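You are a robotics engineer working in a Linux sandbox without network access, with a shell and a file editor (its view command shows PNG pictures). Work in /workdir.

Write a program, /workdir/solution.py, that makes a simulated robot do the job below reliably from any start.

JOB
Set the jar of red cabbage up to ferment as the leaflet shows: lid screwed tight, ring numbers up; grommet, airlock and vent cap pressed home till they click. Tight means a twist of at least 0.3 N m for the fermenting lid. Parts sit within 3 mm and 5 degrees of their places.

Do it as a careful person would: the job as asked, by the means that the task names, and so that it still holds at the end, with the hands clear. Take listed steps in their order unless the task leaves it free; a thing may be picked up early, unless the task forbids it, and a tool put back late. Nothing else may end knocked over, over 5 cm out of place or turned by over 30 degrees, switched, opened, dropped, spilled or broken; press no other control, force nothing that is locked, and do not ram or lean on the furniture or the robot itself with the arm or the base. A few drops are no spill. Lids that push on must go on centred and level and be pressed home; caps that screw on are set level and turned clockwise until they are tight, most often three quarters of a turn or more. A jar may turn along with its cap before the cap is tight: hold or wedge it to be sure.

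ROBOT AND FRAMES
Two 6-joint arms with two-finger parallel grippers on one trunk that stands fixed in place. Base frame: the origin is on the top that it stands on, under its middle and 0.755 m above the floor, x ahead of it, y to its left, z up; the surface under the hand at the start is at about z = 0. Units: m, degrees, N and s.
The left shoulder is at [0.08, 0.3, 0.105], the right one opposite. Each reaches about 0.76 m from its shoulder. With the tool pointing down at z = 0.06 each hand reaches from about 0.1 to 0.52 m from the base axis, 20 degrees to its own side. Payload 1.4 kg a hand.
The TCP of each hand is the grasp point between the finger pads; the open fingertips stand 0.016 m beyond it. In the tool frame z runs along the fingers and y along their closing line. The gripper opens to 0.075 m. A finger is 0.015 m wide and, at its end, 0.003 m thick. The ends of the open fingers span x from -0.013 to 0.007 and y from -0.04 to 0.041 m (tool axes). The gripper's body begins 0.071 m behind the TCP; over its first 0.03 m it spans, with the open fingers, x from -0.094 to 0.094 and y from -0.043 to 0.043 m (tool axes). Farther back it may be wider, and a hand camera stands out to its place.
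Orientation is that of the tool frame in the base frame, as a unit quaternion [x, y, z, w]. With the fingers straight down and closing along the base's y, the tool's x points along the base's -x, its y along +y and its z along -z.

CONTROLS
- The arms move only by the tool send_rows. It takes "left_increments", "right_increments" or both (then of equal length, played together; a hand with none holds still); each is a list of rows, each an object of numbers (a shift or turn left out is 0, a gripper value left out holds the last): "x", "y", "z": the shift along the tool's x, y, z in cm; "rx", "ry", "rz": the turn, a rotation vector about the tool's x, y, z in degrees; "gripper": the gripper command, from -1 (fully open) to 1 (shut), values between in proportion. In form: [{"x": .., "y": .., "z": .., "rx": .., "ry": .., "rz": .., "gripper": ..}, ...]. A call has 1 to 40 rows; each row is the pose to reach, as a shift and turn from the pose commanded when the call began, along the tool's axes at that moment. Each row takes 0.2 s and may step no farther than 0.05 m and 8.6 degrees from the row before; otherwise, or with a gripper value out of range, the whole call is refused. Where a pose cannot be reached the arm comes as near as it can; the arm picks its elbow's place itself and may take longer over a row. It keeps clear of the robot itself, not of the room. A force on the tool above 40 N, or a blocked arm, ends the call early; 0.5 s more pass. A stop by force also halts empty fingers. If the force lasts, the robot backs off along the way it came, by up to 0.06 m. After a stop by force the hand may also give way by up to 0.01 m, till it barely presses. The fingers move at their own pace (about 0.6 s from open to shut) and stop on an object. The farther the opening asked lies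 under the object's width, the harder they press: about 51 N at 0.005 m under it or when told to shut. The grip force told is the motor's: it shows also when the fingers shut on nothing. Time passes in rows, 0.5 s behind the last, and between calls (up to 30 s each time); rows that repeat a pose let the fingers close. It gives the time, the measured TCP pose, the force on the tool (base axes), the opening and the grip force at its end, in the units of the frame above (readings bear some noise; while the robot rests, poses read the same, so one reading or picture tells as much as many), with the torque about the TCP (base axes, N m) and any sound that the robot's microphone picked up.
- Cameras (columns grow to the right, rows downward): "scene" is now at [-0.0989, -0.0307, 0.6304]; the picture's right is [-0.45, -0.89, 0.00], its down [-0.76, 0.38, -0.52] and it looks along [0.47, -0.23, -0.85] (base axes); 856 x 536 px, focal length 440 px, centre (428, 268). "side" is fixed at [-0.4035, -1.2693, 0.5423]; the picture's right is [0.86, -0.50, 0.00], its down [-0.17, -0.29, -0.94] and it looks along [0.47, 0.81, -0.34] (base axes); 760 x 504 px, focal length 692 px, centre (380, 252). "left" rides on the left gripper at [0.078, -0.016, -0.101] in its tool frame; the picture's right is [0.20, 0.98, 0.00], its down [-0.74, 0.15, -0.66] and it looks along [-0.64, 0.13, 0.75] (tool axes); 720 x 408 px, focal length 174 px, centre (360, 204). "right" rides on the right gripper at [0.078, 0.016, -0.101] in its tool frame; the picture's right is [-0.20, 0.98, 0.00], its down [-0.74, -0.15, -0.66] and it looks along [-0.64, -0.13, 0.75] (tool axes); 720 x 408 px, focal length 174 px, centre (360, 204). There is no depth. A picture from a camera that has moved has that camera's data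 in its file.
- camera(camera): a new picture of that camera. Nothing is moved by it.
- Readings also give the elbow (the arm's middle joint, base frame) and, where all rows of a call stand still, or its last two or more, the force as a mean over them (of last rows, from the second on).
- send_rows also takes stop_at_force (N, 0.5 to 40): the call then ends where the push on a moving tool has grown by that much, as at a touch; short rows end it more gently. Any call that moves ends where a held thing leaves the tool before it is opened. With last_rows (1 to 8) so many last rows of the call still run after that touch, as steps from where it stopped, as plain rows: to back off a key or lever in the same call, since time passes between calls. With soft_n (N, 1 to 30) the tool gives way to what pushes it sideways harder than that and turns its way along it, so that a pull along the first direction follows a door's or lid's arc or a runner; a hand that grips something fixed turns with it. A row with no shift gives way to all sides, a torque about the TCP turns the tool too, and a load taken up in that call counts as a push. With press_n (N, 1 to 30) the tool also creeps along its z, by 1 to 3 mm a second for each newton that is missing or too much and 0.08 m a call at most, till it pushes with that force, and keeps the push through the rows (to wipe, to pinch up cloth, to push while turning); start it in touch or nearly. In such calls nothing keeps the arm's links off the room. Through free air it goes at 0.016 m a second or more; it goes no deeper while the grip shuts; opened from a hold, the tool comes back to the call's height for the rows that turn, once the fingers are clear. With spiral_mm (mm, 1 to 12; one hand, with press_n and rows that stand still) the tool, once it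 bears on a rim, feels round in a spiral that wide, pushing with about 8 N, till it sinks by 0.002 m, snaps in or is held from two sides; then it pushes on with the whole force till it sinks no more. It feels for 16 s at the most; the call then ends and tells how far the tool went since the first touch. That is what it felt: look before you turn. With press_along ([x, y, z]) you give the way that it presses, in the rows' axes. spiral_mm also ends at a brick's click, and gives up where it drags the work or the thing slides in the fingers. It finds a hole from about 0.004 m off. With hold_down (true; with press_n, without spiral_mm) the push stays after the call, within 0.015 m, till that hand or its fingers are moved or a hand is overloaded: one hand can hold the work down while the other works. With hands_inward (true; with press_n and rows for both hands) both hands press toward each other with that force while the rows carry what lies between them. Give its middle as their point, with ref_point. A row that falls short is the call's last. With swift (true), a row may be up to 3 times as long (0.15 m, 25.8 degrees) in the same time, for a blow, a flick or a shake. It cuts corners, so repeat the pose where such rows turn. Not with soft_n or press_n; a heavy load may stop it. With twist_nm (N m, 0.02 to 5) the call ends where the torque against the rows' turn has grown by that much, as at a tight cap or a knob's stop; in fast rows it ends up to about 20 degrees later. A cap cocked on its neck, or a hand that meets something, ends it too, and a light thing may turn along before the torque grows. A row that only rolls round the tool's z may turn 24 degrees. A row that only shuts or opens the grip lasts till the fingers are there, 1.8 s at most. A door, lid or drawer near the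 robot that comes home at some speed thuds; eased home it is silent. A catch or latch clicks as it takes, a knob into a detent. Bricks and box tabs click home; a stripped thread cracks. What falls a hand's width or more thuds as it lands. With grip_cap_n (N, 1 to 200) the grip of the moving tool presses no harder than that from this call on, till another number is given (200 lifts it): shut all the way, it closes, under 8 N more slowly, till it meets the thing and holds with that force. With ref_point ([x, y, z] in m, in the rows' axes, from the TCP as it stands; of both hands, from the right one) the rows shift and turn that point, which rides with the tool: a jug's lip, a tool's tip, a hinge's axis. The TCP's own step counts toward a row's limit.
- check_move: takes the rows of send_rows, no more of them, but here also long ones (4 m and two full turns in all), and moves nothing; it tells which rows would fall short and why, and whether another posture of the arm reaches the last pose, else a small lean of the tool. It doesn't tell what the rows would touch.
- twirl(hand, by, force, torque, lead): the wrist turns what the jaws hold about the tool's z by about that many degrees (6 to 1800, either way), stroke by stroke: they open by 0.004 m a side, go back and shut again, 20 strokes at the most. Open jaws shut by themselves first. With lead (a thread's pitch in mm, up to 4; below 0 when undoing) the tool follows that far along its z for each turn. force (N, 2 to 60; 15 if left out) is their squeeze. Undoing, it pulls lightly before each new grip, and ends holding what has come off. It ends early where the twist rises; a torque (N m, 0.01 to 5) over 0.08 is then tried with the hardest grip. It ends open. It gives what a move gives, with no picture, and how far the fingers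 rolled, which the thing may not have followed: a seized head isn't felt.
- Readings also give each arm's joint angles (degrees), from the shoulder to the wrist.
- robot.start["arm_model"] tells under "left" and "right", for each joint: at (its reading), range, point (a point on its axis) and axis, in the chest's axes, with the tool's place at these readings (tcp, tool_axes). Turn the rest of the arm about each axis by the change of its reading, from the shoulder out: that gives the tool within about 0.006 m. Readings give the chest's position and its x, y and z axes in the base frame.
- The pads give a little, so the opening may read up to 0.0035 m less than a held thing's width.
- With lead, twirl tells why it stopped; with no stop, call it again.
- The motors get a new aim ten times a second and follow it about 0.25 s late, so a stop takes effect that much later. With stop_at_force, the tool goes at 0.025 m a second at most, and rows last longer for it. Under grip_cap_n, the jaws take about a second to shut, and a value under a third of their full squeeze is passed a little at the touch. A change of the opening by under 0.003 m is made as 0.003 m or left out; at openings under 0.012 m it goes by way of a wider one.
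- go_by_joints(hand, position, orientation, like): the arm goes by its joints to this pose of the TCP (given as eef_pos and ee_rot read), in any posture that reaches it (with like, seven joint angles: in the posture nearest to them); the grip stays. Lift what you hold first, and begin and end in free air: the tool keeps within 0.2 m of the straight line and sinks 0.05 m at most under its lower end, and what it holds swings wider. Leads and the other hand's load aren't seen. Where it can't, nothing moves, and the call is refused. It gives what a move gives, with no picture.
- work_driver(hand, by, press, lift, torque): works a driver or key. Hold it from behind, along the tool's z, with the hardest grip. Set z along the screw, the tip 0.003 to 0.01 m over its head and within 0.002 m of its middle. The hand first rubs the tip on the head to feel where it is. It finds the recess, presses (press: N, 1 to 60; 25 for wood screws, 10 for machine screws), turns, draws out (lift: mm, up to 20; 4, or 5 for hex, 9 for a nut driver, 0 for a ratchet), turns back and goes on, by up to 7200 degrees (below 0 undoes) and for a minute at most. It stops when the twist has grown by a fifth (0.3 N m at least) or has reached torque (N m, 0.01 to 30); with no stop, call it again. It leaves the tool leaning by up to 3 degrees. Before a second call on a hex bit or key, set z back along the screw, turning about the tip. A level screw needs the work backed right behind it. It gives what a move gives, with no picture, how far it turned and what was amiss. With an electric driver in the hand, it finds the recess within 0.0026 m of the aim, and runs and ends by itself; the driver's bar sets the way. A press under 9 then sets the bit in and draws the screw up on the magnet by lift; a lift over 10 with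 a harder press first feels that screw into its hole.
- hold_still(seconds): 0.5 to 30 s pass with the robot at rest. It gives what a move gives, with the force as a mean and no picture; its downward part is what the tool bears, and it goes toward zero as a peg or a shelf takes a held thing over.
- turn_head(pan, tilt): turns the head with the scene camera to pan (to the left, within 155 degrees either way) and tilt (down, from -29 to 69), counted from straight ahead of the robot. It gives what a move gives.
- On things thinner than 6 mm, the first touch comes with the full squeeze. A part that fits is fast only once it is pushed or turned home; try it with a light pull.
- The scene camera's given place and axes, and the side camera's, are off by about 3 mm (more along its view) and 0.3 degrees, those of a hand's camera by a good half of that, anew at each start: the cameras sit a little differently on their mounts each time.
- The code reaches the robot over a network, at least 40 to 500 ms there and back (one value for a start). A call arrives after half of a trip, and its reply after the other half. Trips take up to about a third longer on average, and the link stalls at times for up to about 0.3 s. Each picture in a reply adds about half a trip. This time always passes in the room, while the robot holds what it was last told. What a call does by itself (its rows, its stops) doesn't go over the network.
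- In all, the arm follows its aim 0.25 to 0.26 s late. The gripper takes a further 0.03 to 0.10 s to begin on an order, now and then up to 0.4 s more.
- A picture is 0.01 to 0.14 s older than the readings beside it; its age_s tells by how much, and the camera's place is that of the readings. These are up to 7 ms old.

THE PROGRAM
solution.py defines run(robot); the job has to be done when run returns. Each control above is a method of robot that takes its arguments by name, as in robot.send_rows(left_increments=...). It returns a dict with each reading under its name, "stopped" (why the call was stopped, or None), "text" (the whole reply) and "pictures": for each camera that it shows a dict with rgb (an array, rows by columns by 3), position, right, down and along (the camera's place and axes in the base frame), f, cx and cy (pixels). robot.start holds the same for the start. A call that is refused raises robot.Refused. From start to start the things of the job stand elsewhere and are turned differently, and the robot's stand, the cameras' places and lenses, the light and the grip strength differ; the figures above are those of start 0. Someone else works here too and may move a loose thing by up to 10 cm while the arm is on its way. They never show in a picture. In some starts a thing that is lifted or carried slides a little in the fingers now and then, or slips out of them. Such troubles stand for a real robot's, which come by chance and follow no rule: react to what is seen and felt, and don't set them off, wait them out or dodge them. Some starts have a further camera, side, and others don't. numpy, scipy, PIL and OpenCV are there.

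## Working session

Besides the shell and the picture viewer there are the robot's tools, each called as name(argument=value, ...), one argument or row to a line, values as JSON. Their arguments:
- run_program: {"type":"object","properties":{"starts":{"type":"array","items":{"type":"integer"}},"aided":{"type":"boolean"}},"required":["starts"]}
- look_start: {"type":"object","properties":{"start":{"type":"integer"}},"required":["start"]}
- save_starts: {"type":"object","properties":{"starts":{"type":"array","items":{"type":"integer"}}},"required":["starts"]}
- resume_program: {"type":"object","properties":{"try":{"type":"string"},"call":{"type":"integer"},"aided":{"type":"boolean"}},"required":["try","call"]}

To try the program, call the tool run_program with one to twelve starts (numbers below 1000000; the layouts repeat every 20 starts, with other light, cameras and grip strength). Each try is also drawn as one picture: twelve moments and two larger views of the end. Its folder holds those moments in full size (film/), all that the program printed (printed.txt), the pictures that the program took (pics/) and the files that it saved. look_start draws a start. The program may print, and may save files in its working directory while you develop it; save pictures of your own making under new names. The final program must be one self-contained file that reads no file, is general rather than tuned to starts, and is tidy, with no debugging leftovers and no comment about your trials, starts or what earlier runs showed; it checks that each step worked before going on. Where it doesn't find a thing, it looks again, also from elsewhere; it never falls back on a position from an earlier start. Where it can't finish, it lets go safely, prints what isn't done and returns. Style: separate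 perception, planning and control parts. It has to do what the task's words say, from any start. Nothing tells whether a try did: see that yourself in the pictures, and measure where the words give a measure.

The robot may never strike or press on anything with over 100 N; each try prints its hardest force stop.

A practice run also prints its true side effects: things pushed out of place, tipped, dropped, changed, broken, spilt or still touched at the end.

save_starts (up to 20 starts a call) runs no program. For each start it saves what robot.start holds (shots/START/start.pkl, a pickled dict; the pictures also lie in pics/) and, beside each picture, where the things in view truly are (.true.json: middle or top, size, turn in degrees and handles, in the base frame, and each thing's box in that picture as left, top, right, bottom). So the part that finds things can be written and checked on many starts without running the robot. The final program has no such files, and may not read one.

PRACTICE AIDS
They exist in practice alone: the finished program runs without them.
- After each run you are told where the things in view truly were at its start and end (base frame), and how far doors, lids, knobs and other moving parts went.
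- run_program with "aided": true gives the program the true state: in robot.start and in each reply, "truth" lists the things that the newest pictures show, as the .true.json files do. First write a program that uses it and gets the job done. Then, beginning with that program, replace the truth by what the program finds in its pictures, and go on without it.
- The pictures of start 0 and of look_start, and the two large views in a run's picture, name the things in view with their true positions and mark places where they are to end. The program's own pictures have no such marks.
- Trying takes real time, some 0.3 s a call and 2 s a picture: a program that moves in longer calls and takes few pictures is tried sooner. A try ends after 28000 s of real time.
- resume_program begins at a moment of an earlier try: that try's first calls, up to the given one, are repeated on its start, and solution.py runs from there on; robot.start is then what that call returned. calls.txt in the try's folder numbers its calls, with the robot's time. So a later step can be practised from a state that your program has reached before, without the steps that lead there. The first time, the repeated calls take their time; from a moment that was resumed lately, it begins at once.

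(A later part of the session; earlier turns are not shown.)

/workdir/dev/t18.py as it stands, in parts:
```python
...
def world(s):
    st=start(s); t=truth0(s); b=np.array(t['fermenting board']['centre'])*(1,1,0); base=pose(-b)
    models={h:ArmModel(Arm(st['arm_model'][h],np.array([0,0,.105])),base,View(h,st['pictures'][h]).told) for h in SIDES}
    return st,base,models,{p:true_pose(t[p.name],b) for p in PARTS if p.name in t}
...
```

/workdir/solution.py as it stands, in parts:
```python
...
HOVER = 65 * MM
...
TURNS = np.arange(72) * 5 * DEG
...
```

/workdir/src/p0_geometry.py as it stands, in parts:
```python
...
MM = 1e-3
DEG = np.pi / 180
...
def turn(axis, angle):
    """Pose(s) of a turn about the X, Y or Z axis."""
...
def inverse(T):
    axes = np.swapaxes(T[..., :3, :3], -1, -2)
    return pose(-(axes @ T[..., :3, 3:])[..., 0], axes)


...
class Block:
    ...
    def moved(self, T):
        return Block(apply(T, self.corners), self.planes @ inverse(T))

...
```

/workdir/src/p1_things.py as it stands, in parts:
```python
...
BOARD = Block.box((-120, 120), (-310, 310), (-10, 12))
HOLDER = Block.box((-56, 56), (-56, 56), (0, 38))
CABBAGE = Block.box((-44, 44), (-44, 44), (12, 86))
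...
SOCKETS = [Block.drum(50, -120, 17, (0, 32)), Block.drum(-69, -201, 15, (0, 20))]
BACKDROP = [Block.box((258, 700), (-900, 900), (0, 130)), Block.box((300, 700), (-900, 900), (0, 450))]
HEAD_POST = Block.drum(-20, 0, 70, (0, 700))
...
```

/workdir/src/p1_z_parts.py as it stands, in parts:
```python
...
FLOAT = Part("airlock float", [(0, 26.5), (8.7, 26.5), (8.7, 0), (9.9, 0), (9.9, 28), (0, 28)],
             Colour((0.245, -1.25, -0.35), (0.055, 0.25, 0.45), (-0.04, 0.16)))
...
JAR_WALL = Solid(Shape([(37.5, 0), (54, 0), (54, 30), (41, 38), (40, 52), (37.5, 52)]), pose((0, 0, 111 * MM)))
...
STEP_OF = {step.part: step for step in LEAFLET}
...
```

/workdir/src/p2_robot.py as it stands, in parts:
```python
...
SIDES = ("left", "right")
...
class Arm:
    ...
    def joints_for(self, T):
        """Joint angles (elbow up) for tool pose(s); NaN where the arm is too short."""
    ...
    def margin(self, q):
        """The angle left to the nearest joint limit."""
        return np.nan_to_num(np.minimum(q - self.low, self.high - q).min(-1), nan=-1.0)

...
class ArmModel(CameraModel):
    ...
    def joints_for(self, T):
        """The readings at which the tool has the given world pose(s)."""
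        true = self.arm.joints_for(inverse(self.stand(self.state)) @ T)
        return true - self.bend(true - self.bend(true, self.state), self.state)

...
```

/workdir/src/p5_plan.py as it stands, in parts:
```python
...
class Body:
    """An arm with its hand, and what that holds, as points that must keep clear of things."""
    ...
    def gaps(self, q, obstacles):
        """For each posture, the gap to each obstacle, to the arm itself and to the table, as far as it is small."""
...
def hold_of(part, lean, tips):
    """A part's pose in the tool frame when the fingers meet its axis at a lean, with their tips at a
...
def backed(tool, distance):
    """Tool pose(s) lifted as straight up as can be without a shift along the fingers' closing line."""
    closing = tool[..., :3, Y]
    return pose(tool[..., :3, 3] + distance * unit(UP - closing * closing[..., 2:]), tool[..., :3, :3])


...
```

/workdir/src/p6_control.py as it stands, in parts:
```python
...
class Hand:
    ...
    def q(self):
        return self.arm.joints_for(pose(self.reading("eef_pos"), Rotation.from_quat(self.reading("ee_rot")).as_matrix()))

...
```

```bash
cd /workdir && cat > dev/t22.py <<'E'
from t18 import *
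st,base,models,loose=world(11); step=STEP_OF[FLOAT]; T=loose.pop(FLOAT)
obs=[BOARD,HOLDER,CABBAGE,JAR_WALL,*SOCKETS,*BACKDROP,HEAD_POST.moved(base)]
for side in SIDES:
  m=models[side]; print(side,m.arm.low/DEG,m.arm.high/DEG, m.arm.foot)
  for lean in range(-60,75,12):
    hold=hold_of(FLOAT,lean*DEG,.016); tools=T@turn(Z,TURNS)@inverse(hold)
    P=np.stack([backed(tools,d) for d in (0,.02,HOVER)],1); q=m.joints_for(P); mg=m.arm.margin(q).min(1)
    ok=mg>2.5*DEG
    line='lean %d margin max %.0f n%d'%(lean,mg.max()/DEG,ok.sum())
    if ok.any():
        g=Body(m,.029).gaps(q[ok].reshape(-1,6),obs).reshape(ok.sum(),3,-1); i=g.min((1,2)).argmax(); line+=' best gaps %s q %s'%(np.round(g[i].min(0)/MM)[[0,-2,-1]],np.round(q[ok][i,0]/DEG))
    print(line)
E
python3 dev/t22.py
```

```text
left [-172.999 -178.01    12.     -74.256  -88.001 -118.   ] [148.001  27.99  161.255 101.744  87.999 118.   ] [0.06  0.3   0.105]
lean -60 margin max -20 n0
lean -48 margin max -25 n0
lean -36 margin max -38 n0
lean -24 margin max -57 n0
lean -12 margin max -57 n0
lean 0 margin max -57 n0
lean 12 margin max -57 n0
lean 24 margin max -57 n0
lean 36 margin max -57 n0
lean 48 margin max -57 n0
lean 60 margin max 26 n12 best gaps [-15.  30.  -3.] q [-84. -36.  48.  17.   7.  -5.]
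lean 72 margin max 48 n18 best gaps [-16.  30. -31.] q [-83. -39.  66. -10.   3.  -2.]
right [-148.004 -178.      12.     -74.212  -88.002 -118.   ] [172.996  28.    161.239 101.788  87.998 118.   ] [ 0.06  -0.3    0.105]
lean -60 margin max 1 n0
lean -48 margin max 1 n0
lean -36 margin max 2 n0
lean -24 margin max 3 n17 best gaps [16. -1. 28.] q [   5. -100.  128.   82.  -15.  -37.]
lean -12 margin max 6 n47 best gaps [16. -1. 28.] q [ -66. -111.  129.   80.    8.   43.]
lean 0 margin max 10 n45 best gaps [16. -7. 28.] q [ -53. -119.  131.   79.   -1.   47.]
lean 12 margin max 14 n38 best gaps [ 16. -16.  28.] q [ -33. -129.  133.   77.    8.  -47.]
lean 24 margin max 17 n29 best gaps [ 16. -23.  28.] q [ -23. -138.  136.   78.  -20.   55.]
lean 36 margin max 17 n20 best gaps [ 16. -31.  28.] q [ -72. -139.  138.   85.   35.  -81.]
lean 48 margin max 8 n4 best gaps [ 16. -53.  25.] q [  12. -173.  146.   86.  -39.   46.]
lean 60 margin max -20 n0
lean 72 margin max -43 n0
```

look_start(
  start=11,
)

```text
clock: 0.0
left_eef_pos: [0.3974, 0.2948, 0.1181]
left_ee_rot: [-0.001, 1.0, -0.004, -0.003]
left_wrist_force: [-0.1, -0.9, -0.8]
left_moment: [-0.03, 0.03, -0.03]
left_grip_width: 0.075
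left_grasp_force: 0.1
left_joint angles: [0.5, 24.8, 0.0, 75.9, 79.6, 89.5, 0.6]
left_elbow: [0.1912, 0.2989, 0.3451]
right_eef_pos: [0.3972, -0.2956, 0.1244]
right_ee_rot: [0.0, 1.0, 0.003, -0.008]
right_wrist_force: [0.6, -0.5, -0.1]
right_moment: [0.01, -0.01, -0.02]
right_grip_width: 0.075
right_grasp_force: 0.1
right_joint angles: [0.5, 25.5, 0.0, 73.6, 81.8, 89.6, 0.5]
right_elbow: [0.193, -0.2991, 0.3429]
chest position: [-0.0001, 0.0002, 0.1051]
chest axes: [[1.0, 0.0, 0.0], [0.0, 1.0, 0.0], [0.0, 0.0, 1.0]]
head pan, tilt: [-17.2, 67.2]
pictures: runs/023_start11/pics/000_scene.png, runs/023_start11/pics/000_right.png, runs/023_start11/pics/000_left.png, runs/023_start11/pics/000_side.png
```

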